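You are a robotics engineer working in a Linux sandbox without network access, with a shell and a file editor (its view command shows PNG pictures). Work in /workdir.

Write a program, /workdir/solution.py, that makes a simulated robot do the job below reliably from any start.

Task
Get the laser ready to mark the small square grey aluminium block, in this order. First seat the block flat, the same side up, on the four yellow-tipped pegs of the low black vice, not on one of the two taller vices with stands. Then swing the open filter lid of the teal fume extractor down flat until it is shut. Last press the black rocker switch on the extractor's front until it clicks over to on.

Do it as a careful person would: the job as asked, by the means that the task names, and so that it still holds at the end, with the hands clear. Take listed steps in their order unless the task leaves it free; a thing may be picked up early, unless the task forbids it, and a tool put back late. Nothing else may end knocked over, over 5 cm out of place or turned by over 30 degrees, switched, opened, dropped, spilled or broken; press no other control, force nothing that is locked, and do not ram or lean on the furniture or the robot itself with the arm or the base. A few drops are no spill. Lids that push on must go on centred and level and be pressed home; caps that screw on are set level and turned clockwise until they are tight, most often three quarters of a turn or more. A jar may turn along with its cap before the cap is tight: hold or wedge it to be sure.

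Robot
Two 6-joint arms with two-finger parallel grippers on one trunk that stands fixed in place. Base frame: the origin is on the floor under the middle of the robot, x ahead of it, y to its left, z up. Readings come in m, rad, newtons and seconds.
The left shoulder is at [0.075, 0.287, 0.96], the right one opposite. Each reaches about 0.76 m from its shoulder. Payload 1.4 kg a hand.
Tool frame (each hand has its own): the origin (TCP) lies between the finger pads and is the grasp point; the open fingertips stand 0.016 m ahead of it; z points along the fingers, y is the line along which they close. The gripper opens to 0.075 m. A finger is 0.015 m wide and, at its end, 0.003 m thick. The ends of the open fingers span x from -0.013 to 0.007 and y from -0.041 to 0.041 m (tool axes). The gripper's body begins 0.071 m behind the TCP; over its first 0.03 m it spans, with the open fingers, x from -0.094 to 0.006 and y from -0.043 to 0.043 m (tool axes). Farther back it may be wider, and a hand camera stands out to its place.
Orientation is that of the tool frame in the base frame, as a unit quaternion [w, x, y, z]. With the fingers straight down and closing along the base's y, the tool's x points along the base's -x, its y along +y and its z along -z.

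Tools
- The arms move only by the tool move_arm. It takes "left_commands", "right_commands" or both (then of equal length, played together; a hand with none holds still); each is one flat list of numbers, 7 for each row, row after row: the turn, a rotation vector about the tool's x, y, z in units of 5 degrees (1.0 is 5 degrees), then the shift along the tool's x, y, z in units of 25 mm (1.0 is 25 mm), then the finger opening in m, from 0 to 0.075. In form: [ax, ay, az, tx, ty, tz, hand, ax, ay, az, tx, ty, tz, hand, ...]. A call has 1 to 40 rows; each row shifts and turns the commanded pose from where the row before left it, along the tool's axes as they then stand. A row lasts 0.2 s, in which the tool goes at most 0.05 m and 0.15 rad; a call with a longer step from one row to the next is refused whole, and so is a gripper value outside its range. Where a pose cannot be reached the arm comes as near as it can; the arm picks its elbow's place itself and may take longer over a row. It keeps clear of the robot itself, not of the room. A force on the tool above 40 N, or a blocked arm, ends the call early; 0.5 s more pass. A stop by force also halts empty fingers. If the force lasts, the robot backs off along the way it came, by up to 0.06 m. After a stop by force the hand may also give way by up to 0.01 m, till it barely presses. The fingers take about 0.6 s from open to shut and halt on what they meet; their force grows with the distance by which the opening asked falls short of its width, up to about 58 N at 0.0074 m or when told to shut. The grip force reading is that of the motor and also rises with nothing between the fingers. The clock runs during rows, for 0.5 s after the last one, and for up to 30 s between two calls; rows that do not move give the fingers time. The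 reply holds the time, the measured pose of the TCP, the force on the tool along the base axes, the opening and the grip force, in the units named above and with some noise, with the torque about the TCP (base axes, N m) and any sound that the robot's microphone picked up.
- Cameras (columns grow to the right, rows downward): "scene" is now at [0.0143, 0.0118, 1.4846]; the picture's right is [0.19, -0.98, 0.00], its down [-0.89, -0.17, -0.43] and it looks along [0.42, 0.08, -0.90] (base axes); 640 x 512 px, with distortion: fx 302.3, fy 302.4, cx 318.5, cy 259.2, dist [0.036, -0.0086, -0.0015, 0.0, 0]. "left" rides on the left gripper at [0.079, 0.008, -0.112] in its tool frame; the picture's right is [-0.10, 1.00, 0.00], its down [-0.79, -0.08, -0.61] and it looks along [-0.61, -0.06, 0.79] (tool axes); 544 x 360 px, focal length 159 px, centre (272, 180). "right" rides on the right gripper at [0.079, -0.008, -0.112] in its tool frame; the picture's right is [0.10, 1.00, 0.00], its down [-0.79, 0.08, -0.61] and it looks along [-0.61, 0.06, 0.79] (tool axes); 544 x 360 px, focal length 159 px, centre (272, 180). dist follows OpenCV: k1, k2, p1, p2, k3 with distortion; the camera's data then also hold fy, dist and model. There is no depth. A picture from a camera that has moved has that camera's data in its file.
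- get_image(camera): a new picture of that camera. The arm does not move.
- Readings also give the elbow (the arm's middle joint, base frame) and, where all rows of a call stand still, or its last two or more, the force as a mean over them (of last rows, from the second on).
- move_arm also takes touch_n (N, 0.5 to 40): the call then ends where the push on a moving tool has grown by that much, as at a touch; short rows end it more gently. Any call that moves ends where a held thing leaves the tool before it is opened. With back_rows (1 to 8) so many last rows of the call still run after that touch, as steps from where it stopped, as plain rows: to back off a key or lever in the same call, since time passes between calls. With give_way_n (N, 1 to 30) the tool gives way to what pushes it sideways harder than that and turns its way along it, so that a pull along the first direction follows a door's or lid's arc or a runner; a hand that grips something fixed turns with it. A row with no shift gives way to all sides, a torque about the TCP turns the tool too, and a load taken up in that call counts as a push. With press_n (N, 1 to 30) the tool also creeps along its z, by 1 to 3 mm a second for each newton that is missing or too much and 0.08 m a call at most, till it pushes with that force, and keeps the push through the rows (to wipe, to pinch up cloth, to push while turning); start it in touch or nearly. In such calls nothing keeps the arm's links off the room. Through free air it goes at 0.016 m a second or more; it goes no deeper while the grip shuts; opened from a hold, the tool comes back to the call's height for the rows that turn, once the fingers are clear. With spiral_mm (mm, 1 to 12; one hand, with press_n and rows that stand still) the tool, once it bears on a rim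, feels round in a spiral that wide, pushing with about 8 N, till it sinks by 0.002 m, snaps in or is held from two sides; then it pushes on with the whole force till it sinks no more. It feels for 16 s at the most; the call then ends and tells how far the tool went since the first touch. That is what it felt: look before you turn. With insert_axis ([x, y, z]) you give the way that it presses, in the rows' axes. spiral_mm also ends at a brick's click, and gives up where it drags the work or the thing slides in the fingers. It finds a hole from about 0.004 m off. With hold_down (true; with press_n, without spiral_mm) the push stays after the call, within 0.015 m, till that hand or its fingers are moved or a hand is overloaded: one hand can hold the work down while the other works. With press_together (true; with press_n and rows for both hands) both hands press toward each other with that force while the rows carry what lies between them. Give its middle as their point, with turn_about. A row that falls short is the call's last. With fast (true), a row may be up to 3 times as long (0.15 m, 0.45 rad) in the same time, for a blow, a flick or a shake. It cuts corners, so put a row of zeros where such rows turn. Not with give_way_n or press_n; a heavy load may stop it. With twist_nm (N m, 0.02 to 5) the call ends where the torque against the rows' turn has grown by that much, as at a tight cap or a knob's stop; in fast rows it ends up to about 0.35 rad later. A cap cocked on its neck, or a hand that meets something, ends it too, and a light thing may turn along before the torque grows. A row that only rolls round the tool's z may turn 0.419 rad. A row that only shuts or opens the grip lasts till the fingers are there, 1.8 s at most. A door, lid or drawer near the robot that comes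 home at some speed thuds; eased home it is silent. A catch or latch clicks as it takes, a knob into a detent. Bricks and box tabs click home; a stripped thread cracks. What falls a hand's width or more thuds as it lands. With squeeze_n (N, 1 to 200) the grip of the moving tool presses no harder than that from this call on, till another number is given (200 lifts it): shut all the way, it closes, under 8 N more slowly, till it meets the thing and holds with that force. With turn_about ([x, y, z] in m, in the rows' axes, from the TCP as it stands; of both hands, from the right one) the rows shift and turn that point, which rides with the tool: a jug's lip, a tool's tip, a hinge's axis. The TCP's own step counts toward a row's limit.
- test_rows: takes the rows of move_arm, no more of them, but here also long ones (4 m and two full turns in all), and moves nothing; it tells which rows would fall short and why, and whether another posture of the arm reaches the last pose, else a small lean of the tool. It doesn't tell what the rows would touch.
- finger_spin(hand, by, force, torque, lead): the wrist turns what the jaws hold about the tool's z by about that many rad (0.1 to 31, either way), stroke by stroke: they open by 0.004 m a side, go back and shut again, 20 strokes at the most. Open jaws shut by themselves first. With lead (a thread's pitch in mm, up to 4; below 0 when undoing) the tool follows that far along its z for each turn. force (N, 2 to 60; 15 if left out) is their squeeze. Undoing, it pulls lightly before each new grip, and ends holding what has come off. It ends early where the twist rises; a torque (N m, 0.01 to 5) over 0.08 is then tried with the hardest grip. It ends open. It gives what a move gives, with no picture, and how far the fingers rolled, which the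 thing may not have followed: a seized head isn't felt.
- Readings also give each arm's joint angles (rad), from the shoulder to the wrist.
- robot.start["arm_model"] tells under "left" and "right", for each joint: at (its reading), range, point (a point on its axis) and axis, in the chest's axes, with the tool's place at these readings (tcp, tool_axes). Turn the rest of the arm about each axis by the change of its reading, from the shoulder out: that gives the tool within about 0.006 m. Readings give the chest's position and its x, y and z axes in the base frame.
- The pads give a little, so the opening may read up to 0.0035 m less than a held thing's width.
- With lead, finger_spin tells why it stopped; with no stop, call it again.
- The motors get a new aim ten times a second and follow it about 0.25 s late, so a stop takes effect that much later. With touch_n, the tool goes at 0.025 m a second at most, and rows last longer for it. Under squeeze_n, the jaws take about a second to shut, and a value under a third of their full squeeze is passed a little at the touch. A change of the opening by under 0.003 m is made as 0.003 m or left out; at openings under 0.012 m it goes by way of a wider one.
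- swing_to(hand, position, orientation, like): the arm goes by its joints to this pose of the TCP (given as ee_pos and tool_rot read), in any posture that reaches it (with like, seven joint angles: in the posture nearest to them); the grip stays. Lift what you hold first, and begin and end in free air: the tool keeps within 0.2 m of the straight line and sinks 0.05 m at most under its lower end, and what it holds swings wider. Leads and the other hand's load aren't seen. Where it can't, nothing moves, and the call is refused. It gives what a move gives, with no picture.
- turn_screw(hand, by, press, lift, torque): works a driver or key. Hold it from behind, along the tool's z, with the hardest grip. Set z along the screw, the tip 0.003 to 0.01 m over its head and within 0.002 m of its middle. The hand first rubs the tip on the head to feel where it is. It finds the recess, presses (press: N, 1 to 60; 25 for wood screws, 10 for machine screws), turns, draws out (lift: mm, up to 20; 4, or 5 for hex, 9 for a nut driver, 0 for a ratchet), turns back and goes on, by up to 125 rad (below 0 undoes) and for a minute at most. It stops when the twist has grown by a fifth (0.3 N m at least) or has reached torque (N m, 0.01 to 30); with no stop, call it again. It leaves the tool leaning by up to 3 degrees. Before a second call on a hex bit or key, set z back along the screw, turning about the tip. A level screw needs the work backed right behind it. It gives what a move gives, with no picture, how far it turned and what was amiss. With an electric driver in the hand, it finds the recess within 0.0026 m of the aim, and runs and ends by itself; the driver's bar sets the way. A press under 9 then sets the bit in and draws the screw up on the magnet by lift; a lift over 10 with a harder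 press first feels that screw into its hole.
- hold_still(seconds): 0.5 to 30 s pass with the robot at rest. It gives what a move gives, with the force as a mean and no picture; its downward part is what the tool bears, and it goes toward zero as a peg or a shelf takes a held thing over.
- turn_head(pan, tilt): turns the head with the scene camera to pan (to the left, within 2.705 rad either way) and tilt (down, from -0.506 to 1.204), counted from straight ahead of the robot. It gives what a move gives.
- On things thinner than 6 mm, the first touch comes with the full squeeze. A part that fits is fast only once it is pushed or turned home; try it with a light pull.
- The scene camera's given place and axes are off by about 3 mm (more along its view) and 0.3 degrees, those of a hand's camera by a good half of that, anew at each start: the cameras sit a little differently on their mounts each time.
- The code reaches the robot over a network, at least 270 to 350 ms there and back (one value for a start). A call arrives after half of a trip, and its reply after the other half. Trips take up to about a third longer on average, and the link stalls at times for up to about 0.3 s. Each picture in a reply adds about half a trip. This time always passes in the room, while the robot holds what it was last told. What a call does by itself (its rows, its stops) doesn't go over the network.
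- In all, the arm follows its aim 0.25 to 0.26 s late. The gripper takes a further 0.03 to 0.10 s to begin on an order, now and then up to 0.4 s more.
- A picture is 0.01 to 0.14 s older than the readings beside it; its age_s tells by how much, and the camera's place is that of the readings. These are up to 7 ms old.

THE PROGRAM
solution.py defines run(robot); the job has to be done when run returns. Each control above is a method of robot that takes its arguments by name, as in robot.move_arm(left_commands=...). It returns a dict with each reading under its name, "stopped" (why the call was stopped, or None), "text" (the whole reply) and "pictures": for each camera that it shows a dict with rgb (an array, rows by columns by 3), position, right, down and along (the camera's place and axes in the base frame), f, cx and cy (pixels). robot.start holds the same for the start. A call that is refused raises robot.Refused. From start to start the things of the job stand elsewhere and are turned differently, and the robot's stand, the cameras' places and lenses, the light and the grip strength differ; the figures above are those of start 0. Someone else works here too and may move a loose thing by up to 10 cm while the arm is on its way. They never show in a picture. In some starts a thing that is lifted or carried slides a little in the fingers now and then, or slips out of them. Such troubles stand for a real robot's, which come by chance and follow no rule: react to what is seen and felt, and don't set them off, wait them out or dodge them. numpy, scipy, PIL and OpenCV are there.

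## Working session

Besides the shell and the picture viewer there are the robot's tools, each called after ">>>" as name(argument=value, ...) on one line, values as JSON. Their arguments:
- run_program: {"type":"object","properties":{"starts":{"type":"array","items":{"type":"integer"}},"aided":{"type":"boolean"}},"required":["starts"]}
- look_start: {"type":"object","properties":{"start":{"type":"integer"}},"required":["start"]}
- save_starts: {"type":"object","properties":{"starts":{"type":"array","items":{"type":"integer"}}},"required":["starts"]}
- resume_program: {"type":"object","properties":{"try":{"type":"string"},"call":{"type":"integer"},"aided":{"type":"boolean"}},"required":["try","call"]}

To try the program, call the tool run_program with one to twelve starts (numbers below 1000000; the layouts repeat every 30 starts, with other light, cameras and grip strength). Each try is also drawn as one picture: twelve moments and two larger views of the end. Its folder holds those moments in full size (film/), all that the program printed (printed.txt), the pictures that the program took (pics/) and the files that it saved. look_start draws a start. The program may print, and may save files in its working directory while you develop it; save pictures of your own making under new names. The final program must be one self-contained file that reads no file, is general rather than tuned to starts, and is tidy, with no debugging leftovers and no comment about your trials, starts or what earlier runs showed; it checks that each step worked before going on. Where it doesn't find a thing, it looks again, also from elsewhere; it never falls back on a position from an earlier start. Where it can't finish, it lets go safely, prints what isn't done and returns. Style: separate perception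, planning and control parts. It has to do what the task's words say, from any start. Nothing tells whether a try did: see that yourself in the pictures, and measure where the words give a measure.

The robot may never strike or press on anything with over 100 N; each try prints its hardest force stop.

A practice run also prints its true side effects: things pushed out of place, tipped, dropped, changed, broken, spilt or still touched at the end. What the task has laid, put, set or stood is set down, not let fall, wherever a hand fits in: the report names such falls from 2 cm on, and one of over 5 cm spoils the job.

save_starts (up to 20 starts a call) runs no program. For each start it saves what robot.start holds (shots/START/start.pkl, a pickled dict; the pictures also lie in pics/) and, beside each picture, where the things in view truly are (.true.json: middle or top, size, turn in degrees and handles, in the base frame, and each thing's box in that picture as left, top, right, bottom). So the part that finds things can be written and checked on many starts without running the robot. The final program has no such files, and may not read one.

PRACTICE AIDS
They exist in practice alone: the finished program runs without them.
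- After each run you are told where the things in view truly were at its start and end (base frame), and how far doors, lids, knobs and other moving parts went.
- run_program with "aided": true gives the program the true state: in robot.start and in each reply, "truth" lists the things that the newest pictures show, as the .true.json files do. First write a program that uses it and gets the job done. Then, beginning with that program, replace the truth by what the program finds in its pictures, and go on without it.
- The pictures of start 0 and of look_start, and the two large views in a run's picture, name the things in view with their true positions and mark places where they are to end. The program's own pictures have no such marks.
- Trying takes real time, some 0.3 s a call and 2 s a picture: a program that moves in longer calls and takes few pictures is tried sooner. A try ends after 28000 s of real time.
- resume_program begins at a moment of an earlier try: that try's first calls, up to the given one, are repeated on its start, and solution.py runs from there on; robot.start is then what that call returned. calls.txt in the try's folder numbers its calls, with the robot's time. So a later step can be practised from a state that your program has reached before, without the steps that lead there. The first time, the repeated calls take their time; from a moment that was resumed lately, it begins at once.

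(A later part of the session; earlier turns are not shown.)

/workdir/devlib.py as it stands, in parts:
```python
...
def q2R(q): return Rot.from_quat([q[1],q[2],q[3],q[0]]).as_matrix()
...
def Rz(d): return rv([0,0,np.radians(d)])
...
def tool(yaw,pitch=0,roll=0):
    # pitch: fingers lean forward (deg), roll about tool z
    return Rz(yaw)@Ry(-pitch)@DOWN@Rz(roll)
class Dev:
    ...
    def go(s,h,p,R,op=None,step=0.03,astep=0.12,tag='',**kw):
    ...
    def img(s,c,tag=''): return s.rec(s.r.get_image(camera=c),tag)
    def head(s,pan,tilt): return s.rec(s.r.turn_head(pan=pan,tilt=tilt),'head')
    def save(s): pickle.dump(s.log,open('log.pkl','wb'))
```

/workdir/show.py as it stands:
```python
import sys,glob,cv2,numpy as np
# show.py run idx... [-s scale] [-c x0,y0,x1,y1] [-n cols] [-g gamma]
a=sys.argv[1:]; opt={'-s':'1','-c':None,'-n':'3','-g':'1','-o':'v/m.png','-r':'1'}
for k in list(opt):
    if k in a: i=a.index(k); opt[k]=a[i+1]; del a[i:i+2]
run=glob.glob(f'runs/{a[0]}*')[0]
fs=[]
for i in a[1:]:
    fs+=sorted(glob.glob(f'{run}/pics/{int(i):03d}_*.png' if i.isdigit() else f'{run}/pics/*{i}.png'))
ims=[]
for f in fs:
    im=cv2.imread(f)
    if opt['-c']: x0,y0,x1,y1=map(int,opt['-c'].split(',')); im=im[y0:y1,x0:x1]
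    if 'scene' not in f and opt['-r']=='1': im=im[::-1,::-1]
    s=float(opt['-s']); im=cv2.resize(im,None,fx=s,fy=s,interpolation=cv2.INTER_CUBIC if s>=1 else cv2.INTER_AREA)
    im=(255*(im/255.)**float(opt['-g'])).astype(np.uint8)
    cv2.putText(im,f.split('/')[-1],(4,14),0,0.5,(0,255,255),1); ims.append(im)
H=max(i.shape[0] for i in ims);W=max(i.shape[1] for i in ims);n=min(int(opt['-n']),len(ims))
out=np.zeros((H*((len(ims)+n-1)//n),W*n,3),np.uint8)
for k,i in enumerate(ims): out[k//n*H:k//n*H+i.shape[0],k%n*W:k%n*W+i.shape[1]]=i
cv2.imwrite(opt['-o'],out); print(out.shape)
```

>>> run_program(starts=[0], aided=true)

```text
start 0: the program ran to its end; ended at 52 s after 40 calls; force stops 0; side effects: extractor hose is still touched; picture: runs/005_start0/film.png
truly, at the start (base frame, m): aluminium block middle [0.358, 0.334, 0.76], turned 75.0 degrees; flat peg vice pegs top [0.42, 0.224, 0.824], turned -90.0 degrees; extractor filter lid middle [0.57, -0.251, 0.854], turned to 80.0 degrees (shut 0.0, open 88.0); extractor switch middle [0.526, -0.163, 0.804], turned to -12.0 degrees (shut -12.0, open 12.0); lens cap middle [0.472, 0.129, 1.09], turned -90.0 degrees; flat peg vice screw middle [0.42, 0.177, 0.802], turned to 0.0 degrees (shut 0.0, open 360.0); key strap middle [0.494, -0.297, 1.098]; flat peg vice jaw middle [0.42, 0.204, 0.811], slid to -0.0 (shut -0.018, open 0.002); mouse menu button middle [0.433, -0.154, 0.775], slid to -0.0 (shut 0.0, open 0.001); mouse click button middle [0.436, -0.177, 0.775], slid to -0.0 (shut 0.0, open 0.001); flat peg vice middle [0.42, 0.222, 0.811], turned -90.0 degrees; laser key middle [0.472, -0.35, 1.113], turned to -0.0 degrees (shut 0.0, open 90.0); wireless mouse middle [0.453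, -0.164, 0.767], turned -83.0 degrees; wooden stick middle [0.439, -0.082, 0.753], turned -90.0 degrees; long hex key middle [0.454, -0.097, 0.752], turned -90.0 degrees; white backing tile middle [0.492, 0.156, 0.78], turned -90.0 degrees
truly, at the end (base frame, m): aluminium block middle [0.358, 0.334, 0.76], turned 75.0 degrees; flat peg vice pegs top [0.42, 0.224, 0.824], turned -90.0 degrees; extractor filter lid middle [0.57, -0.251, 0.854], turned to 80.0 degrees (shut 0.0, open 88.0); extractor switch middle [0.526, -0.163, 0.804], turned to -12.0 degrees (shut -12.0, open 12.0); mouse click button middle [0.436, -0.177, 0.775], slid to -0.0 (shut 0.0, open 0.001); wireless mouse middle [0.453, -0.164, 0.767], turned -83.0 degrees; mouse menu button middle [0.433, -0.154, 0.775], slid to -0.0 (shut 0.0, open 0.001); mouse wheel middle [0.429, -0.167, 0.772], turned to -0.0 degrees (shut 0.0, open 360.0); grey used filter middle [0.583, -0.212, 0.791], turned -95.0 degrees; short hex key middle [0.467, -0.102, 0.752], turned -90.0 degrees; extractor hose middle [0.621, -0.155, 0.902], turned to 0.9 degrees (shut -25.0, open 22.0); long hex key middle [0.454, -0.097, 0.752], turned -90.0 degrees; wooden stick middle [0.439, -0.082, 0.753], turned -90.0 degrees; fume extractor middle [0.626, -0.172, 0.792], turned -95.0 degrees; glasses case lid middle [0.677, -0.016, 0.821], turned to -0.0 degrees (shut 0.0, open 95.0); glasses case middle [0.678, -0.016, 0.788], turned -98.0 degrees
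truly, parts that move: extractor filter lid turns from 0 (shut) to 88 (open) degrees: 80 at the start, 80 to 80 on the way, 80 at the end; extractor switch turns from -12 (shut) to 12 (open) degrees: -12 at the start, -12 to -12 on the way, -12 at the end; flat peg vice screw turns from 0 (shut) to 360 (open) degrees: 0 at the start, 0 to 0 on the way, 0 at the end; flat peg vice jaw slides from -18 (shut) to 2 (open) mm: -0 at the start, -0 to -0 on the way, -0 at the end; mouse menu button slides from 0 (shut) to 1 (open) mm: -0 at the start, -0 to -0 on the way, -0 at the end; mouse click button slides from 0 (shut) to 1 (open) mm: -0 at the start, -0 to -0 on the way, -0 at the end; laser key turns from 0 (shut) to 90 (open) degrees: -0 at the start, -0 to -0 on the way, -0 at the end; emergency stop slides from 0 (shut) to 7 (open) mm: 0 at the start, 0 to 0 on the way, 0 at the end
p 0.0749 q [-0.002, -0.122, 0.0, 2.251, 0.653, 1.566, 0.0] None []
7  left cmd [0.36 0.33 0.83] err [ 2.4 -2.1  3.1] rot [ 0.2 -0.7  0.2] F [-1.5, -1.1, 2.7] op 0.0749 q [-0.096, 0.136, 0.0, 2.304, 0.342, 1.541, -0.089] None []
9  left cmd [0.38  0.224 0.88 ] err [-3.2 -1.  -5.8] rot [ 0.1  1.  -0.2] F [-1.9, 2.5, -1.4] op 0.0749 q [0.274, 0.028, 0.0, 2.269, 0.354, 1.702, 0.236] None []
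11  left cmd [0.42  0.224 0.865] err [-3.7 -1.6 -1.8] rot [0.1 0.2 0. ] F [-7.2, 0.8, -0.6] op 0.0749 q [0.246, 0.178, 0.0, 2.155, 0.302, 1.695, 0.215] None []
13  left cmd [0.45  0.224 0.865] err [-1.1 -1.  -0.9] rot [-0.  -0.5  0.1] F [-7.9, 2.1, -1.1] op 0.0749 q [0.222, 0.278, 0.0, 2.03, 0.314, 1.684, 0.194] None []
16  left cmd [0.45  0.224 0.865] err [ 0.8 -0.4 -3.8] rot [-0.3  0.6  0.3] F [4.1, 0.1, 0.0] op 0.0749 q [0.265, 0.147, 0.0, 2.478, -0.417, 1.787, 0.164] None []
18  left cmd [0.44  0.19  0.865] err [-0.1 -2.1  2.3] rot [-0.  -0.4  0.1] F [-1.1, -1.3, -0.5] op 0.0749 q [0.185, 0.14, 0.0, 2.381, -0.211, 1.251, -0.283] None []
21  left cmd [0.44  0.26  0.865] err [-1.  -0.9  0.6] rot [-0.2 -0.2 -0.3] F [-3.4, 2.8, 0.5] op 0.0749 q [0.316, 0.185, 0.0, 2.283, 0.044, 2.225, 0.702] None []
23  left cmd [0.22 0.4  1.  ] err [-0.9  0.3 -2.4] rot [0.1 0.3 0.2] F [-2.0, -2.8, -3.3] op 0.0749 q [-0.457, -0.168, 0.0, 1.909, 1.403, 1.576, -0.452] None []
24  right cmd [ 0.35 -0.2   0.95] err [-0.7  1.5  3.8] rot [ 0.6 -0.3  0.3] F [-1.8, -0.1, 1.3] op 0.0749 q [0.387, -0.159, 0.0, 2.114, 0.688, 1.752, 0.34] None []
26  right cmd [ 0.45 -0.19  0.92] err [-0.5  3.7  3.5] rot [ 0.8 -0.2  0.1] F [-2.2, -0.8, 1.0] op 0.0749 q [0.354, 0.072, 0.0, 2.136, 0.173, 1.81, 0.262] None []
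28  right cmd [ 0.5  -0.2   0.92] err [-0.4  4.2  3.9] rot [ 0.3 -0.6 -0.2] F [-8.0, -1.1, -1.3] op 0.0749 q [0.288, 0.229, 0.0, 1.958, 0.178, 1.775, 0.209] None []
30  right cmd [ 0.5  -0.2   0.92] err [-0.1  4.   2.9] rot [ 0.4 -0.5 -0.1] F [-2.8, -0.5, -0.2] op 0.0 q [0.284, 0.232, 0.0, 1.957, 0.18, 1.77, 0.208] None []
33  right cmd [ 0.5  -0.2   0.92] err [0.7 0.8 0. ] rot [-0.2  0.2  0.5] F [2.3, -0.5, 1.2] op 0.0749 q [0.185, 0.15, 0.0, 2.417, -0.463, 1.724, 1.484] None []
36  right cmd [ 0.49 -0.17  0.85] err [0.9 1.8 3.9] rot [ 0.2 -0.1  0. ] F [-0.6, -2.1, 2.6] op 0.0749 q [0.307, 0.536, 0.0, 2.578, -1.18, 1.857, 1.508] None []
39  right cmd [ 0.49 -0.17  0.85] err [ 1.8 -7.   4.2] rot [ 0.4 -1.1 -1.5] F [-1.1, -2.8, 2.1] op 0.0749 q [0.412, 0.429, 0.0, 2.475, -0.972, 1.981, 0.159] None []
```

```bash
cd /workdir; ls runs/005_start0/pics | grep png | tr '\n' ' '; python3 show.py 005 6 8 10 12 14 17 19 22 -n 3 -s 1.2 -o v/a.png; python3 show.py 005 25 27 29 31 34 37 40 -n 3 -s 1.2 -o v/b.png;  python3 show.py 005 4 -s 2.4 -o v/c.png -g 0.8
```

```text
000_left.png 000_right.png 000_scene.png 005_scene.png 007_left.png 009_left.png 012_left.png 014_left.png 016_left.png 017_scene.png 019_left.png 021_left.png 022_scene.png 024_left.png 028_right.png 030_right.png 033_right.png 035_right.png 036_scene.png 038_right.png 039_scene.png 041_right.png 042_scene.png 044_right.png (1228, 2304, 3)Traceback (most recent call last):
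  File "/workdir/show.py", line 18, in <module>
    H=max(i.shape[0] for i in ims);W=max(i.shape[1] for i in ims);n=min(int(opt['-n']),len(ims))
ValueError: max() iterable argument is empty
Traceback (most recent call last):
  File "/workdir/show.py", line 18, in <module>
    H=max(i.shape[0] for i in ims);W=max(i.shape[1] for i in ims);n=min(int(opt['-n']),len(ims))
ValueError: max() iterable argument is empty
```

View /workdir/v/a.png

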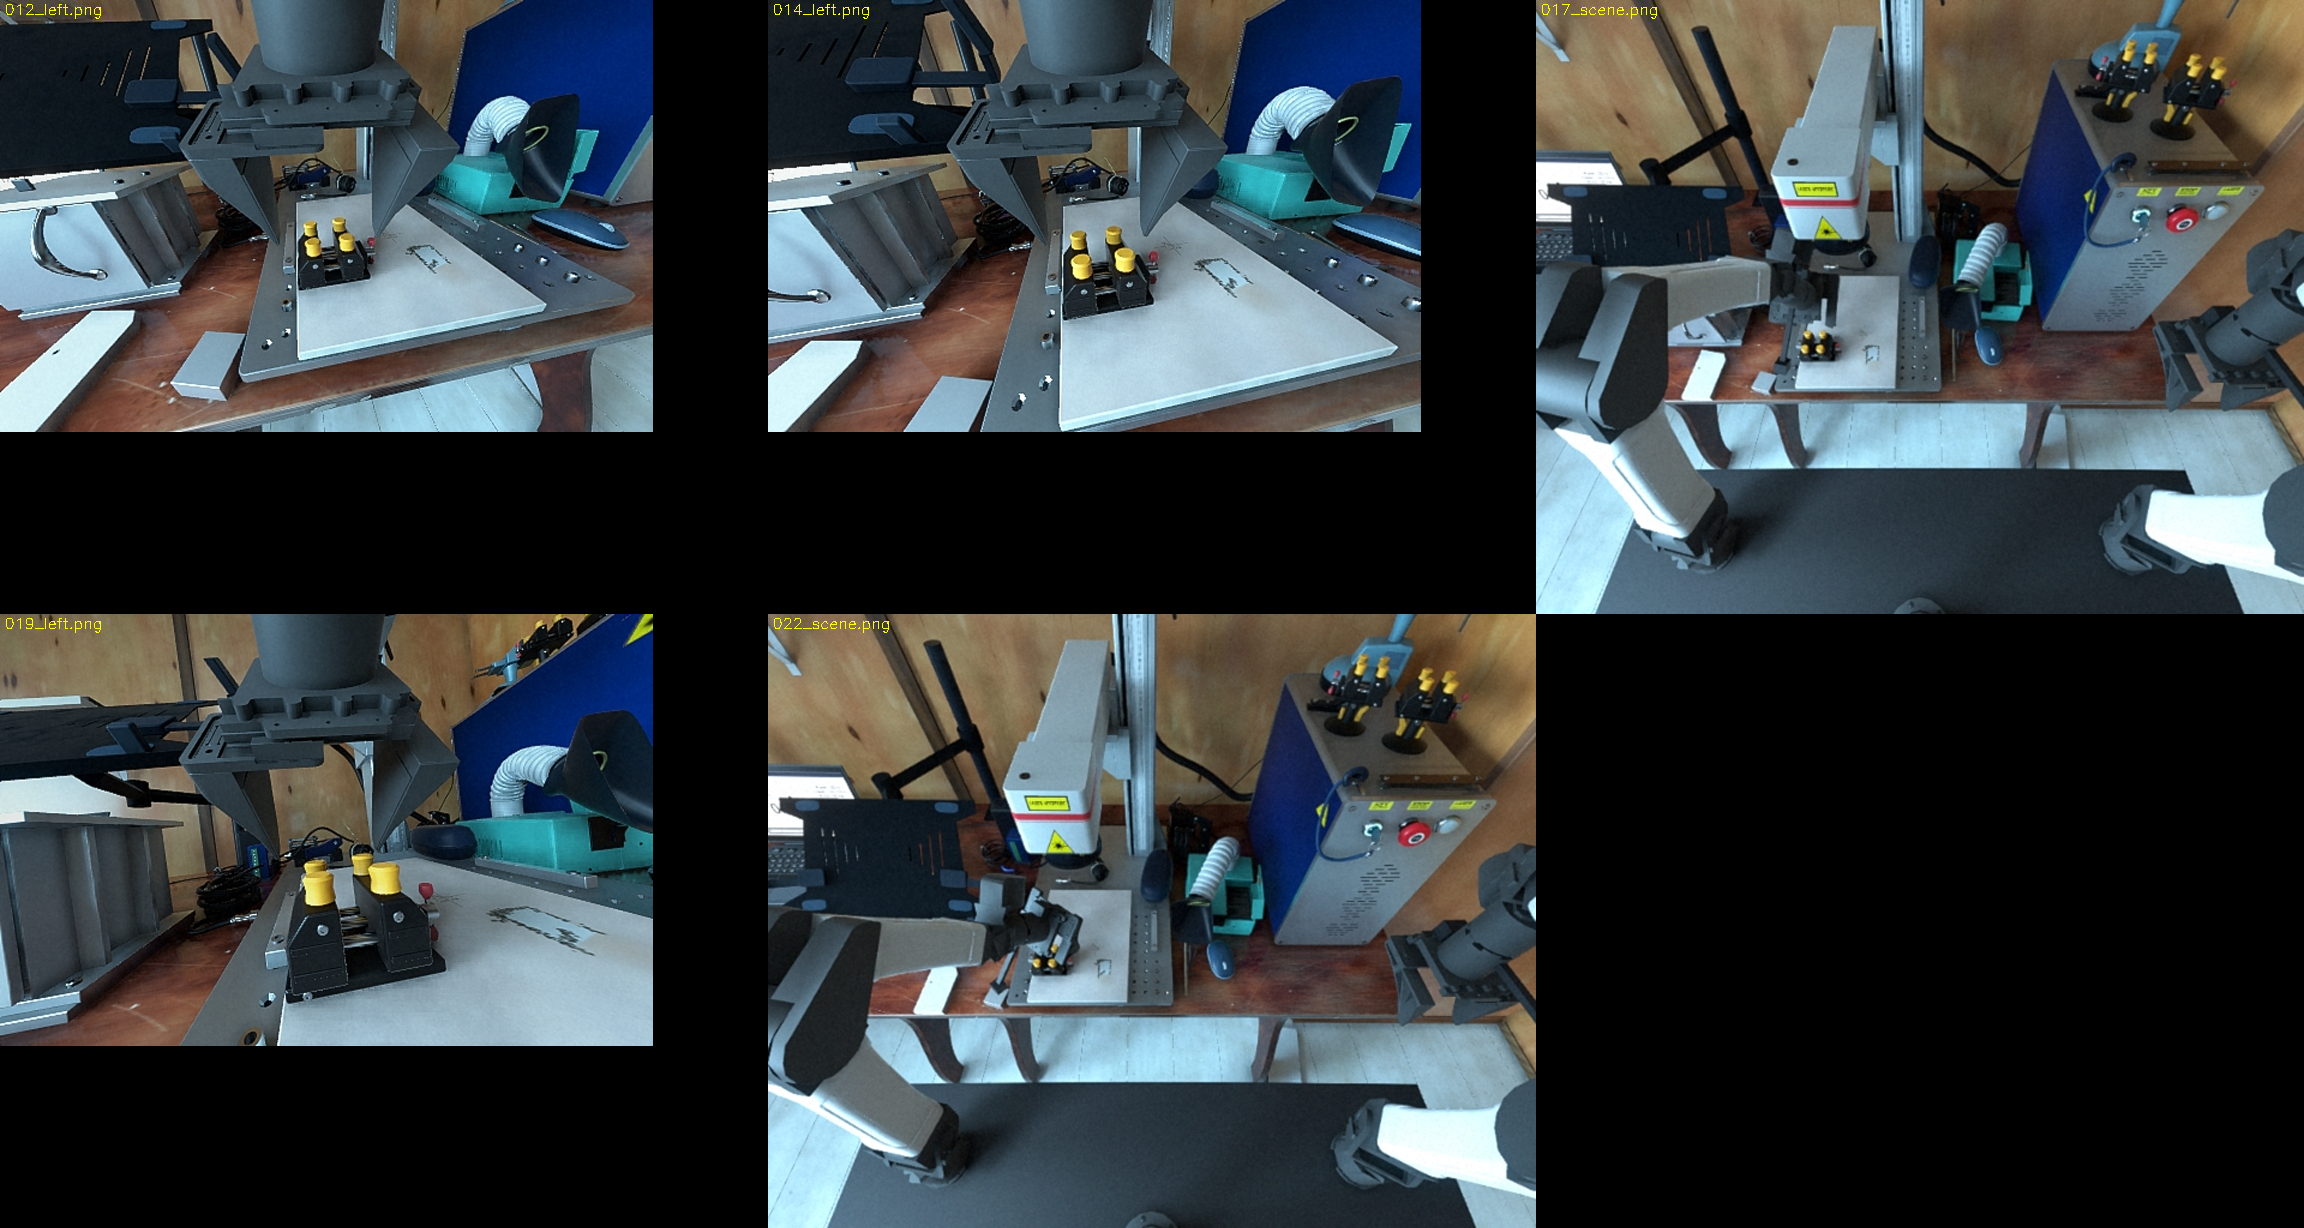

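View /workdir/v/b.png

```text
The path /workdir/v/b.png does not exist. Please provide a valid path.
```

View /workdir/v/c.png

```text
The path /workdir/v/c.png does not exist. Please provide a valid path.
```

```bash
cd /workdir; python3 show.py 005 28 33 35 38 41 44 -n 3 -s 1.2 -g 0.8 -o v/b.png; python3 show.py 005 16 19 21 24 -c 180,10,380,200 -s 3.5 -n 2 -g 0.7 -o v/a.png
```

```text
(864, 1959, 3)
(1330, 1400, 3)
```

View /workdir/v/a.png

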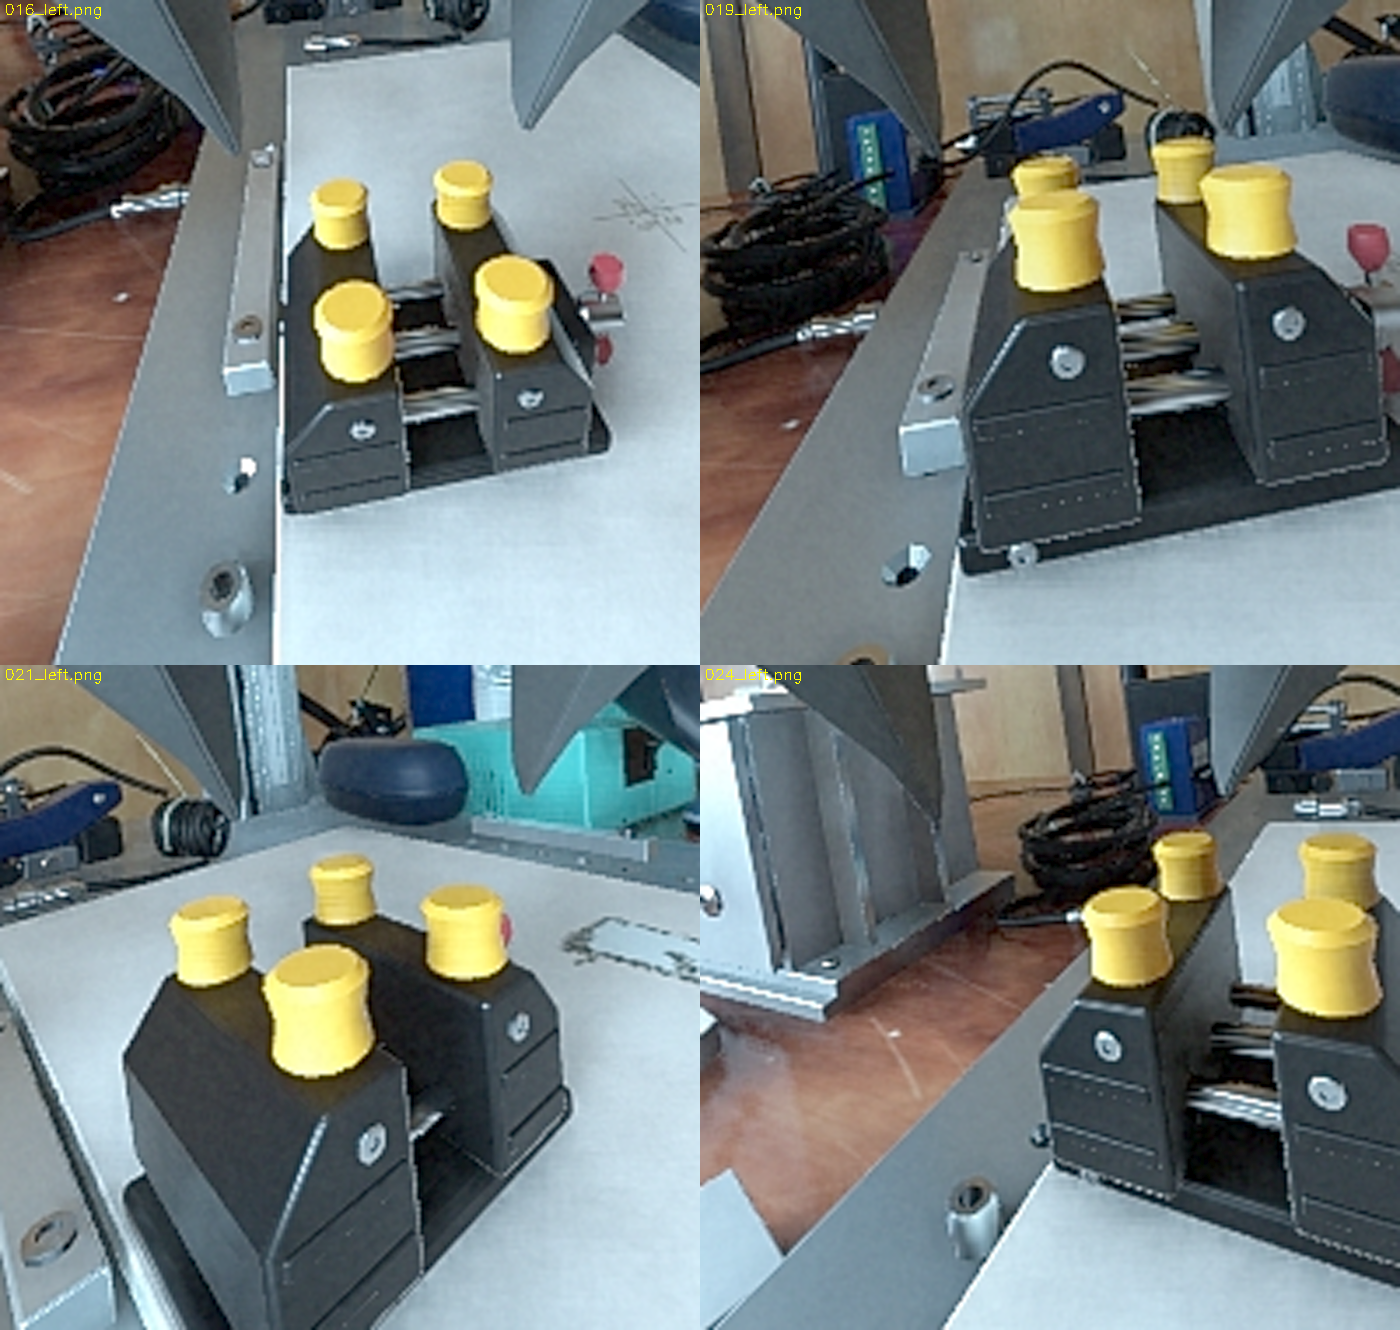

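View /workdir/v/b.png

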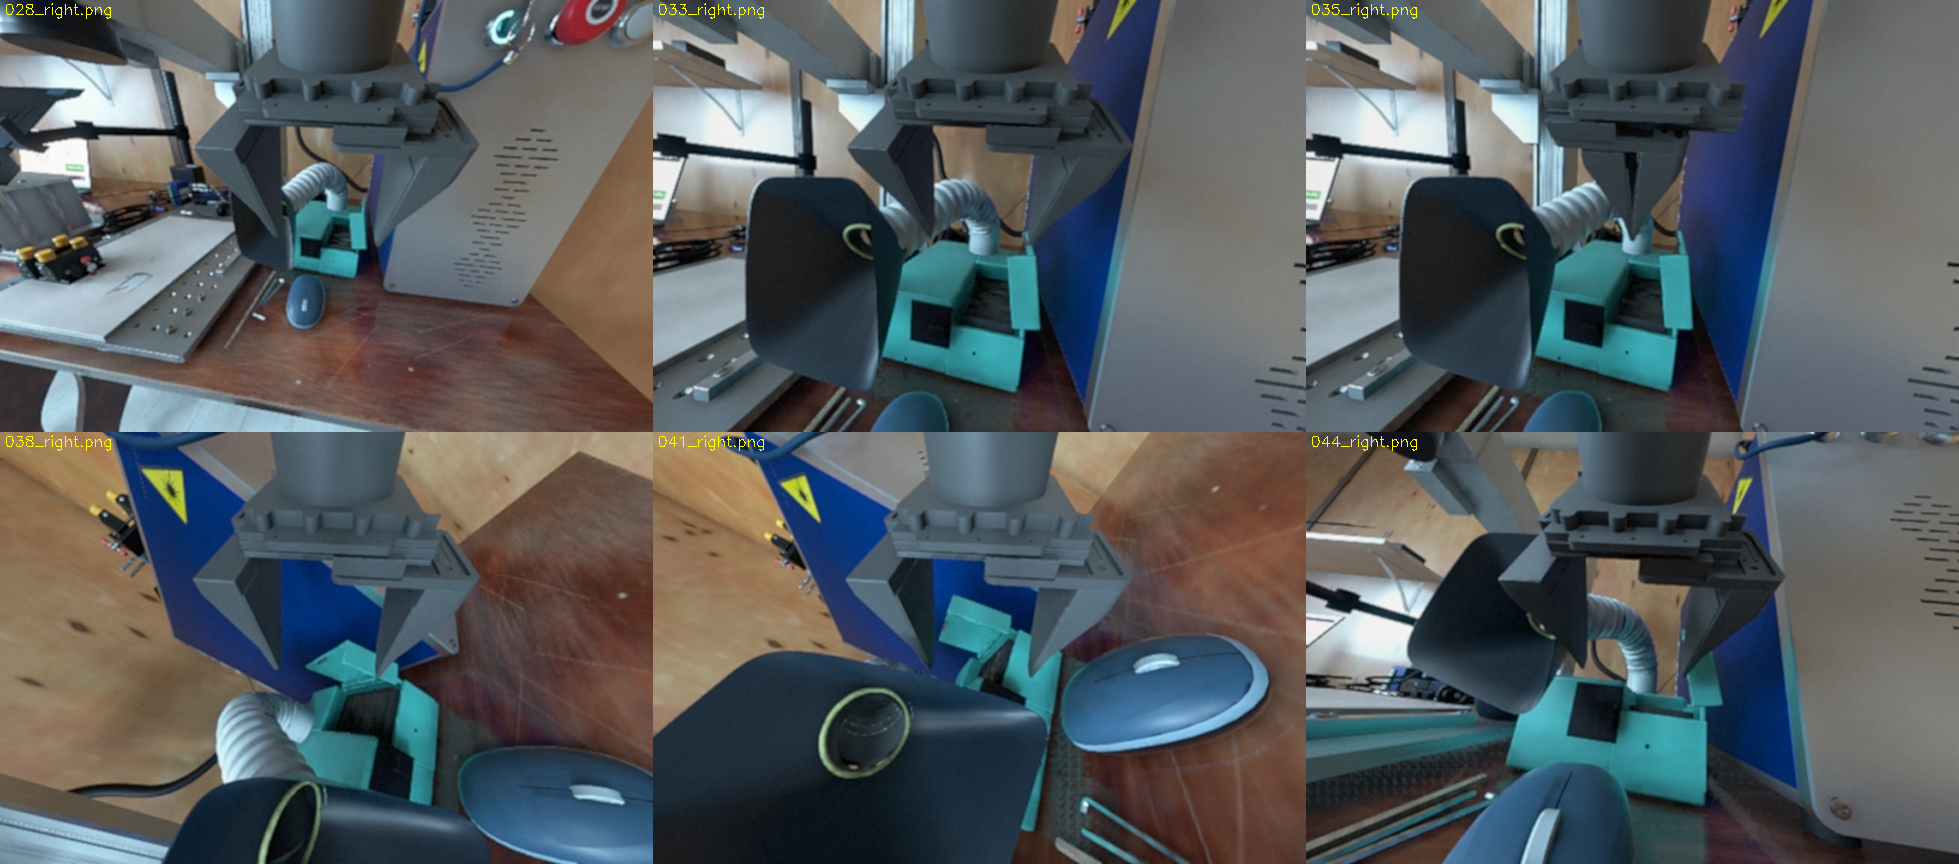

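```bash
cd /workdir; python3 -c "
from devlib import *
import cv2
for s in range(30):
    st=pickle.load(open(f'shots/{s}/start.pkl','rb'))
    o=[]
    for h in ['left','right']:
        p=st['pictures'][h]; R=q2R(st[h+'_tool_rot']); t=np.array(st[h+'_ee_pos'])
        g=cv2.cvtColor(p['rgb'],cv2.COLOR_RGB2GRAY).astype(float)
        b=lambda s_:cv2.GaussianBlur(g,(0,0),s_)
        sh=np.percentile(np.abs(g-b(1)),99.5)/np.percentile(np.abs(b(2)-b(4)),99.5)
        o.append(f\"{(R.T@(p['position']-t))} {np.round(R.T@p['along'],3)} {len(p)} sh {sh:.2f} m {p['rgb'].mean((0,1)).round()}\")
    p=st['pictures']['scene']
    print(s,*o,p['position'],p['model'],p['dist'][:2])
"

```

```text
0 [ 0.0784  0.0073 -0.1117] [-0.608 -0.06   0.791] 9 sh 1.94 m [ 84.  97. 104.] [ 0.0795 -0.008  -0.1109] [-0.609  0.061  0.791] 9 sh 0.63 m [84. 92. 95.] [0.0143 0.0118 1.4846] radial [ 0.036  -0.0086]
1 [ 0.0797  0.0079 -0.1116] [-0.609 -0.06   0.791] 9 sh 0.76 m [ 91. 108. 117.] [ 0.0786 -0.0072 -0.111 ] [-0.609  0.059  0.791] 9 sh 2.03 m [86. 93. 94.] [0.0322 0.0073 1.5045] radial [ 0.036  -0.0086]
2 [ 0.0784  0.0082 -0.1114] [-0.609 -0.06   0.791] 9 sh 1.16 m [ 99. 110. 113.] [ 0.0785 -0.0081 -0.1109] [-0.609  0.06   0.791] 9 sh 1.56 m [101. 110. 108.] [ 0.0127 -0.0073  1.4828] radial [ 0.036  -0.0086]
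3 [ 0.08    0.0084 -0.1116] [-0.609 -0.06   0.791] 9 sh 1.11 m [102. 115. 119.] [ 0.0785 -0.0074 -0.111 ] [-0.608  0.062  0.792] 9 sh 1.08 m [88. 96. 93.] [ 0.0283 -0.0034  1.4985] radial [ 0.036  -0.0086]
4 [ 0.0794  0.0069 -0.1117] [-0.61  -0.059  0.79 ] 9 sh 1.11 m [77. 91. 97.] [ 0.0796 -0.0074 -0.111 ] [-0.609  0.061  0.791] 9 sh 2.02 m [91. 94. 90.] [0.0274 0.0156 1.4993] radial [ 0.036  -0.0086]
5 [ 0.0783  0.0074 -0.1118] [-0.61  -0.058  0.79 ] 9 sh 1.02 m [69. 78. 82.] [ 0.0792 -0.0082 -0.1108] [-0.609  0.06   0.791] 9 sh 0.65 m [ 85.  98. 103.] [0.0323 0.0019 1.504 ] radial [ 0.036  -0.0086]
6 [ 0.0786  0.0077 -0.1112] [-0.61 -0.06  0.79] 9 sh 0.63 m [ 82.  98. 108.] [ 0.0792 -0.0084 -0.1106] [-0.61   0.058  0.79 ] 9 sh 1.38 m [ 95. 107. 109.] [0.0306 0.0183 1.5048] radial [ 0.036  -0.0086]
7 [ 0.0792  0.0072 -0.1116] [-0.61  -0.063  0.79 ] 9 sh 1.37 m [ 98. 104. 108.] [ 0.0794 -0.0079 -0.1115] [-0.608  0.058  0.791] 9 sh 1.79 m [101. 105. 103.] [ 0.0111 -0.0017  1.4811] radial [ 0.036  -0.0086]
8 [ 0.0784  0.0081 -0.1116] [-0.609 -0.06   0.791] 9 sh 0.93 m [61. 67. 71.] [ 0.0783 -0.0082 -0.1107] [-0.61   0.058  0.79 ] 9 sh 1.75 m [103. 108. 108.] [0.0254 0.0123 1.4961] radial [ 0.036  -0.0086]
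9 [ 0.0782  0.0077 -0.1118] [-0.61  -0.059  0.791] 9 sh 0.94 m [ 81.  98. 107.] [ 0.079  -0.0085 -0.1111] [-0.611  0.061  0.789] 9 sh 1.00 m [ 90. 103. 109.] [0.0287 0.012  1.5002] radial [ 0.036  -0.0086]
10 [ 0.0781  0.0077 -0.1114] [-0.61  -0.061  0.79 ] 9 sh 0.95 m [ 90. 107. 118.] [ 0.0792 -0.0079 -0.1112] [-0.61   0.058  0.79 ] 9 sh 1.24 m [ 97. 102. 100.] [ 0.0167 -0.0104  1.4866] radial [ 0.036  -0.0086]
11 [ 0.0795  0.0084 -0.1118] [-0.61  -0.059  0.79 ] 9 sh 1.68 m [ 79.  94. 100.] [ 0.0782 -0.0076 -0.1112] [-0.609  0.062  0.79 ] 9 sh 1.00 m [102. 111. 110.] [ 0.017  -0.0027  1.4862] radial [ 0.036  -0.0086]
12 [ 0.0795  0.0082 -0.1116] [-0.61  -0.059  0.79 ] 9 sh 1.10 m [100. 109. 113.] [ 0.0786 -0.0076 -0.1114] [-0.611  0.061  0.79 ] 9 sh 0.99 m [112. 119. 124.] [0.0163 0.0038 1.4855] radial [ 0.036  -0.0086]
13 [ 0.0786  0.0079 -0.1113] [-0.609 -0.059  0.791] 9 sh 1.41 m [ 91. 103. 110.] [ 0.079  -0.0083 -0.1113] [-0.607  0.061  0.792] 9 sh 1.10 m [108. 118. 115.] [0.017  0.0023 1.4861] radial [ 0.036  -0.0086]
14 [ 0.0787  0.0084 -0.1115] [-0.608 -0.06   0.791] 9 sh 1.00 m [ 87.  98. 104.] [ 0.0787 -0.0082 -0.1117] [-0.608  0.059  0.792] 9 sh 1.23 m [72. 80. 88.] [ 0.0222 -0.0428  1.5077] radial [ 0.036  -0.0086]
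15 [ 0.0797  0.0072 -0.1113] [-0.61  -0.059  0.79 ] 9 sh 1.92 m [ 83.  99. 109.] [ 0.0795 -0.0072 -0.1107] [-0.611  0.061  0.79 ] 9 sh 1.99 m [106. 113. 113.] [0.0144 0.0131 1.485 ] radial [ 0.036  -0.0086]
16 [ 0.0797  0.0081 -0.1117] [-0.609 -0.057  0.791] 9 sh 1.44 m [ 82.  97. 108.] [ 0.0787 -0.0072 -0.1112] [-0.61  0.06  0.79] 9 sh 1.86 m [ 93. 103. 107.] [0.0346 0.013  1.5096] radial [ 0.036  -0.0086]
17 [ 0.0787  0.0081 -0.1115] [-0.61  -0.058  0.791] 9 sh 0.55 m [ 95. 104. 108.] [ 0.0787 -0.0081 -0.1112] [-0.608  0.06   0.792] 9 sh 1.15 m [114. 119. 118.] [0.027  0.0101 1.4976] radial [ 0.036  -0.0086]
18 [ 0.0798  0.0071 -0.1113] [-0.61  -0.061  0.79 ] 9 sh 0.66 m [ 96. 110. 115.] [ 0.0799 -0.0078 -0.111 ] [-0.611  0.059  0.79 ] 9 sh 1.58 m [ 90. 103. 107.] [ 0.0299 -0.006   1.501 ] radial [ 0.036  -0.0086]
19 [ 0.0785  0.0085 -0.1115] [-0.61 -0.06  0.79] 9 sh 1.40 m [76. 89. 96.] [ 0.078 -0.008 -0.111] [-0.61  0.06  0.79] 9 sh 1.05 m [ 91. 100. 103.] [ 0.0295 -0.0087  1.5008] radial [ 0.036  -0.0086]
20 [ 0.0794  0.0075 -0.1117] [-0.608 -0.06   0.792] 9 sh 1.91 m [108. 111. 113.] [ 0.0791 -0.0073 -0.1112] [-0.608  0.059  0.791] 9 sh 0.61 m [113. 119. 118.] [0.0299 0.0152 1.5027] radial [ 0.036  -0.0086]
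21 [ 0.078   0.0077 -0.1116] [-0.61  -0.061  0.79 ] 9 sh 1.24 m [ 84.  97. 106.] [ 0.0789 -0.0083 -0.1111] [-0.61   0.06   0.791] 9 sh 1.80 m [ 84.  95. 100.] [0.033  0.0178 1.5084] radial [ 0.036  -0.0086]
22 [ 0.0795  0.0078 -0.1116] [-0.608 -0.06   0.791] 9 sh 1.26 m [103. 118. 128.] [ 0.0792 -0.0071 -0.1116] [-0.608  0.06   0.792] 9 sh 2.17 m [109. 116. 116.] [0.0112 0.0134 1.4825] radial [ 0.036  -0.0086]
23 [ 0.0786  0.0072 -0.1114] [-0.609 -0.061  0.791] 9 sh 1.08 m [ 85.  95. 101.] [ 0.0795 -0.0082 -0.1108] [-0.609  0.059  0.791] 9 sh 0.88 m [111. 124. 125.] [0.0247 0.0067 1.4943] radial [ 0.036  -0.0086]
24 [ 0.0791  0.0087 -0.1118] [-0.608 -0.061  0.792] 9 sh 0.80 m [81. 90. 97.] [ 0.0783 -0.0077 -0.1111] [-0.609  0.06   0.791] 9 sh 0.81 m [105. 111. 112.] [0.0297 0.0046 1.5005] radial [ 0.036  -0.0086]
25 [ 0.0792  0.0084 -0.1116] [-0.609 -0.059  0.791] 9 sh 0.65 m [105. 123. 132.] [ 0.0783 -0.0072 -0.1112] [-0.609  0.061  0.791] 9 sh 0.66 m [102. 109. 111.] [0.0379 0.0073 1.5145] radial [ 0.036  -0.0086]
26 [ 0.0783  0.0071 -0.1115] [-0.609 -0.061  0.791] 9 sh 1.15 m [ 86.  98. 105.] [ 0.0794 -0.0087 -0.1108] [-0.608  0.06   0.792] 9 sh 0.83 m [71. 80. 82.] [0.0265 0.0061 1.4965] radial [ 0.036  -0.0086]
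27 [ 0.0789  0.007  -0.1117] [-0.609 -0.06   0.791] 9 sh 1.90 m [ 91. 101. 106.] [ 0.0795 -0.0078 -0.1112] [-0.609  0.059  0.791] 9 sh 0.91 m [ 93. 103. 104.] [0.0269 0.0024 1.4967] radial [ 0.036  -0.0086]
28 [ 0.079   0.0082 -0.1115] [-0.608 -0.061  0.792] 9 sh 0.76 m [100. 111. 113.] [ 0.0783 -0.0074 -0.1113] [-0.608  0.058  0.792] 9 sh 0.98 m [ 86. 101. 105.] [ 0.0002 -0.0671  1.5093] radial [ 0.036  -0.0086]
29 [ 0.0788  0.0079 -0.1118] [-0.61 -0.06  0.79] 9 sh 0.87 m [ 94. 105. 105.] [ 0.0788 -0.0081 -0.1116] [-0.608  0.06   0.791] 9 sh 1.09 m [102. 112. 111.] [ 0.0341 -0.0087  1.5077] radial [ 0.036  -0.0086]
```

```bash
cd /workdir; cat >> devlib.py <<'E'
def world_of(truth):
    """(R,t) that maps the workshop frame (= base frame of start 0) to this start's base frame"""
    p=[t for t in truth if t['name']=='flat peg vice pegs'][0]
    R=Rz(p['yaw']+90); return R,np.array(p['top'])-R@np.array([0.42,0.224,0.824])
E
cat > solution.py <<'E'
import sys; sys.path.insert(0,'/workdir')
from devlib import *
def run(robot):
    d=Dev(robot)
    tr=robot.start['truth']
    print(type(tr), list(tr)[:2])
    W,t=np.eye(3),np.array([0,-0.05,0])
    def L(p,R,op=None): d.go('left',W@p+t,W@R,op); d.img('left')
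    def Rr(p,R,op=None): d.go('right',W@p+t,W@R,op); d.img('right')
    try:
        r=d.go('right',[0.22,-0.42,1.0],tool(0))
        r=d.go('left',[0.22,0.40,1.0],tool(0))
        for pan,tilt in [(0,0.95),(0.4,0.8),(-0.4,0.8),(0,0.6)]: d.head(pan,tilt); d.img('scene')
        d.head(0,0.95)
        L([0.28,0.45,1.0],tool(0,30))
        L([0.33,0.45,0.92],tool(0,45))
        L([0.33,0.45,0.92],tool(-30,60))
        L([0.33,0.45,0.86],tool(-30,45))
        L([0.35,0.40,0.86],tool(-15,25))
        L([0.36,0.36,0.83],tool(0,20))
        L([0.40,0.36,0.83],tool(20,20))
        L([0.40,0.36,0.83],tool(-20,20))
        L([0.36,0.30,0.90],tool(0,20))
        L([0.36,0.30,0.93],tool(0,50))
        L([0.36,0.22,0.95],tool(20,60))
        L([0.36,0.15,0.95],tool(30,50))
        L([0.38,0.224,0.88],tool(0,30))
        L([0.42,0.224,0.865],tool(0,30))
        L([0.42,0.224,0.865],tool(0,20))
        L([0.45,0.224,0.865],tool(0,30))
        L([0.48,0.224,0.865],tool(0,25))
        L([0.45,0.224,0.865],tool(0,55))
        L([0.44,0.19,0.865],tool(-35,50))
        L([0.44,0.19,0.865],tool(-45,25))
        L([0.44,0.26,0.865],tool(35,40))
        L([0.45,0.10,0.90],tool(-45,50))
        L([0.48,0.02,0.90],tool(-45,45))
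        L([0.35,0.10,0.95],tool(-30,45))
        d.go('left',[0.22,0.40,1.0],tool(0))
        Rr([0.28,-0.35,1.0],tool(0,45))
        Rr([0.30,-0.25,1.05],tool(20,60))
        Rr([0.30,-0.10,1.05],tool(30,60))
        Rr([0.35,-0.05,0.95],tool(45,45))
        Rr([0.40,-0.05,0.92],tool(-15,40))
        Rr([0.35,-0.2,0.95],tool(0,30))
        Rr([0.42,-0.2,0.88],tool(0,30))
        Rr([0.42,-0.2,0.86],tool(20,45))
        Rr([0.42,-0.18,0.86],tool(-20,45))
        Rr([0.45,-0.19,0.92],tool(0,45))
        Rr([0.50,-0.21,0.92],tool(0,45),0.0)
        Rr([0.53,-0.22,0.92],tool(0,30))
        Rr([0.57,-0.22,0.93],tool(0,30))
        Rr([0.60,-0.22,0.95],tool(0,30))
        Rr([0.53,-0.22,0.93],tool(0,30,60))
        Rr([0.53,-0.22,0.93],tool(0,45,-60))
        Rr([0.50,-0.21,0.88],tool(0,45))
        Rr([0.50,-0.20,0.84],tool(0,45))
        Rr([0.50,-0.19,0.83],tool(15,45))
        Rr([0.50,-0.19,0.83],tool(25,35))
        Rr([0.50,-0.21,0.85],tool(-10,60))
        Rr([0.49,-0.21,0.86],tool(0,60,-60))
        Rr([0.49,-0.21,0.86],tool(0,60,70))
    finally: d.save()
E
```

```text
(no output)
```

>>> run_program(starts=[15], aided=true)

```text
start 15: the program ran to its end; ended at 132 s after 106 calls; force stops 0; side effects: spare key tipped; picture: runs/006_start15/film.png
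truly, at the start (base frame, m): aluminium block middle [0.36, 0.324, 0.76], turned 23.0 degrees; flat peg vice pegs top [0.42, 0.174, 0.824], turned -90.0 degrees; extractor filter lid middle [0.57, -0.301, 0.854], turned to 80.0 degrees (shut 0.0, open 88.0); extractor switch middle [0.526, -0.213, 0.804], turned to -12.0 degrees (shut -12.0, open 12.0); key strap middle [0.494, -0.347, 1.098]; mouse click button middle [0.436, -0.227, 0.775], slid to -0.0 (shut 0.0, open 0.001); mouse menu button middle [0.433, -0.204, 0.775], slid to -0.0 (shut 0.0, open 0.001); flat peg vice screw middle [0.42, 0.127, 0.802], turned to 0.0 degrees (shut 0.0, open 360.0); wireless mouse middle [0.453, -0.214, 0.767], turned -83.0 degrees; flat peg vice jaw middle [0.42, 0.154, 0.811], slid to -0.0 (shut -0.018, open 0.002); wooden stick middle [0.439, -0.132, 0.753], turned -90.0 degrees; long hex key middle [0.454, -0.147, 0.752], turned -90.0 degrees; flat peg vice middle [0.42, 0.172, 0.811], turned -90.0 degrees; short hex key middle [0.467, -0.152, 0.752], turned -90.0 degrees; emergency stop middle [0.469, -0.455, 1.116], slid to 0.0 (shut 0.0, open 0.007); extractor hose middle [0.62, -0.206, 0.902], turned to 0.0 degrees (shut -25.0, open 22.0)
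truly, at the end (base frame, m): aluminium block middle [0.36, 0.324, 0.76], turned 23.0 degrees; flat peg vice pegs top [0.42, 0.174, 0.824], turned -90.0 degrees; extractor filter lid middle [0.572, -0.27, 0.837], turned to 12.2 degrees (shut 0.0, open 88.0); extractor switch middle [0.526, -0.213, 0.804], turned to -12.0 degrees (shut -12.0, open 12.0); grey used filter middle [0.583, -0.262, 0.791], turned -95.0 degrees; mouse click button middle [0.436, -0.227, 0.775], slid to -0.0 (shut 0.0, open 0.001); wireless mouse middle [0.453, -0.214, 0.767], turned -83.0 degrees; mouse wheel middle [0.429, -0.217, 0.772], turned to -0.0 degrees (shut 0.0, open 360.0); mouse menu button middle [0.433, -0.204, 0.775], slid to -0.0 (shut 0.0, open 0.001); extractor hose middle [0.62, -0.206, 0.902], turned to 0.0 degrees (shut -25.0, open 22.0); short hex key middle [0.467, -0.152, 0.752], turned -90.0 degrees; fume extractor middle [0.626, -0.222, 0.792], turned -95.0 degrees; long hex key middle [0.454, -0.147, 0.752], turned -90.0 degrees; wooden stick middle [0.439, -0.132, 0.753], turned -90.0 degrees; stop screw middle [0.413, -0.063, 0.779], turned -90.0 degrees; stop screw middle [0.387, -0.063, 0.779], turned -90.0 degrees
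truly, parts that move: extractor filter lid turns from 0 (shut) to 88 (open) degrees: 80 at the start, 12.1 to 80 on the way, 12.2 at the end; extractor switch turns from -12 (shut) to 12 (open) degrees: -12 at the start, -12 to -12 on the way, -12 at the end; mouse click button slides from 0 (shut) to 1 (open) mm: -0 at the start, -0 to -0 on the way, -0 at the end; mouse menu button slides from 0 (shut) to 1 (open) mm: -0 at the start, -0 to -0 on the way, -0 at the end; flat peg vice screw turns from 0 (shut) to 360 (open) degrees: 0 at the start, 0 to 0 on the way, 0 at the end; flat peg vice jaw slides from -18 (shut) to 2 (open) mm: -0 at the start, -0 to -0 on the way, -0 at the end; emergency stop slides from 0 (shut) to 7 (open) mm: 0 at the start, 0 to 0 on the way, 0 at the end; extractor hose turns from -25 (shut) to 22 (open) degrees: 0 at the start, 0 to 0 on the way, 0 at the end
-0.4] F [5.3, 1.3, -1.3] op 0.0751 q [0.073, 0.073, 0.0, 2.443, -0.129, 1.384, -0.194] None []
77  right cmd [ 0.42 -0.23  0.86] err [ 0.6 -2.1 -1.1] rot [0.4 0.  0.2] F [-0.9, -1.9, 0.9] op 0.0751 q [0.332, 0.12, 0.0, 2.356, 0.003, 2.026, 0.52] None []
79  right cmd [ 0.45 -0.24  0.92] err [-0.6 -0.6 -7.5] rot [-0.1  0.7 -0.3] F [-4.1, 0.0, -2.4] op 0.0751 q [0.194, 0.044, 0.0, 2.21, 0.124, 1.71, 0.141] None []
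81  right cmd [ 0.5  -0.26  0.92] err [ 1.  -0.2 -0.6] rot [-0.1 -0.5 -0.4] F [-5.9, -0.2, -0.9] op 0.0 q [0.113, 0.195, 0.0, 2.021, 0.134, 1.656, 0.084] None []
83  right cmd [ 0.53 -0.27  0.92] err [1.4 1.  0.6] rot [-0.3 -0.7 -0.2] F [-8.3, 0.0, -1.4] op 0.0 q [0.075, 0.469, 0.0, 1.524, 0.614, 1.614, 0.065] None []
85  right cmd [ 0.57 -0.27  0.93] err [0.9 0.2 2.1] rot [-0.3 -0.9 -0.3] F [-9.7, -0.4, -1.6] op 0.0 q [0.066, 0.625, 0.0, 1.237, 0.74, 1.611, 0.061] None []
87  right cmd [ 0.6  -0.27  0.95] err [ 0.2  0.8 -0.2] rot [-0.2 -0.6 -0.4] F [-4.2, -0.1, -1.8] op 0.0 q [0.065, 0.789, 0.0, 0.89, 0.93, 1.611, 0.058] None []
89  right cmd [ 0.53 -0.27  0.93] err [15.4 29.  12.5] rot [ 2.3 -4.2  5.3] F [12.1, 8.4, 2.4] op 0.0 q [0.021, 0.412, 0.0, 1.599, 0.536, 1.499, 1.005] None []
91  right cmd [ 0.53 -0.27  0.93] err [ 1.3 -3.7 -6. ] rot [-0.1  0.8 -0.8] F [7.9, 1.3, -0.8] op 0.0 q [0.176, 0.29, 0.0, 1.934, 0.157, 1.703, -0.911] None []
93  right cmd [ 0.5  -0.26  0.88] err [27.6  6.9 24.9] rot [ 1.3 -7.   0.4] F [6.7, 1.4, 3.0] op 0.0 q [0.117, 0.269, 0.0, 2.068, -0.099, 1.641, 0.084] None []
95  right cmd [ 0.5  -0.25  0.84] err [29.3 20.8 33.3] rot [ 3.6 -7.9  2.4] F [1.7, 4.0, 4.8] op 0.0 q [0.159, 0.349, 0.0, 2.124, -0.257, 1.625, 0.117] None []
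97  right cmd [ 0.5  -0.24  0.83] err [26.1 13.7 34.3] rot [ 2.9 -7.4  1.7] F [0.4, 2.4, 7.7] op 0.0 q [0.113, 0.368, 0.0, 2.138, -0.279, 1.421, -0.098] None []
99  right cmd [ 0.5  -0.24  0.83] err [28.8 13.5 32.1] rot [ 3.  -8.   1.3] F [-4.9, 1.9, 5.9] op 0.0 q [0.099, 0.435, 0.0, 1.923, 0.054, 1.337, -0.276] None []
101  right cmd [ 0.5  -0.26  0.85] err [11.9 33.8 14.5] rot [ 5.1 -3.3  6.4] F [1.5, 4.9, 1.6] op 0.0 q [0.213, 0.335, 0.0, 2.365, -0.644, 1.77, 0.211] None []
103  right cmd [ 0.49 -0.26  0.86] err [ 2.3 -2.4 -2.2] rot [ 0.2  0.1 -0.8] F [2.2, 0.3, -1.3] op 0.0 q [0.251, 0.337, 0.0, 2.461, -0.686, 1.799, -0.909] None []
105  right cmd [ 0.49 -0.26  0.86] err [3.2 0.  1.9] rot [-0.4 -0.4 -0.1] F [-0.6, 1.2, -0.6] op 0.0 q [-0.002, 0.319, 0.0, 2.527, -0.759, 1.574, 1.218] None []
```

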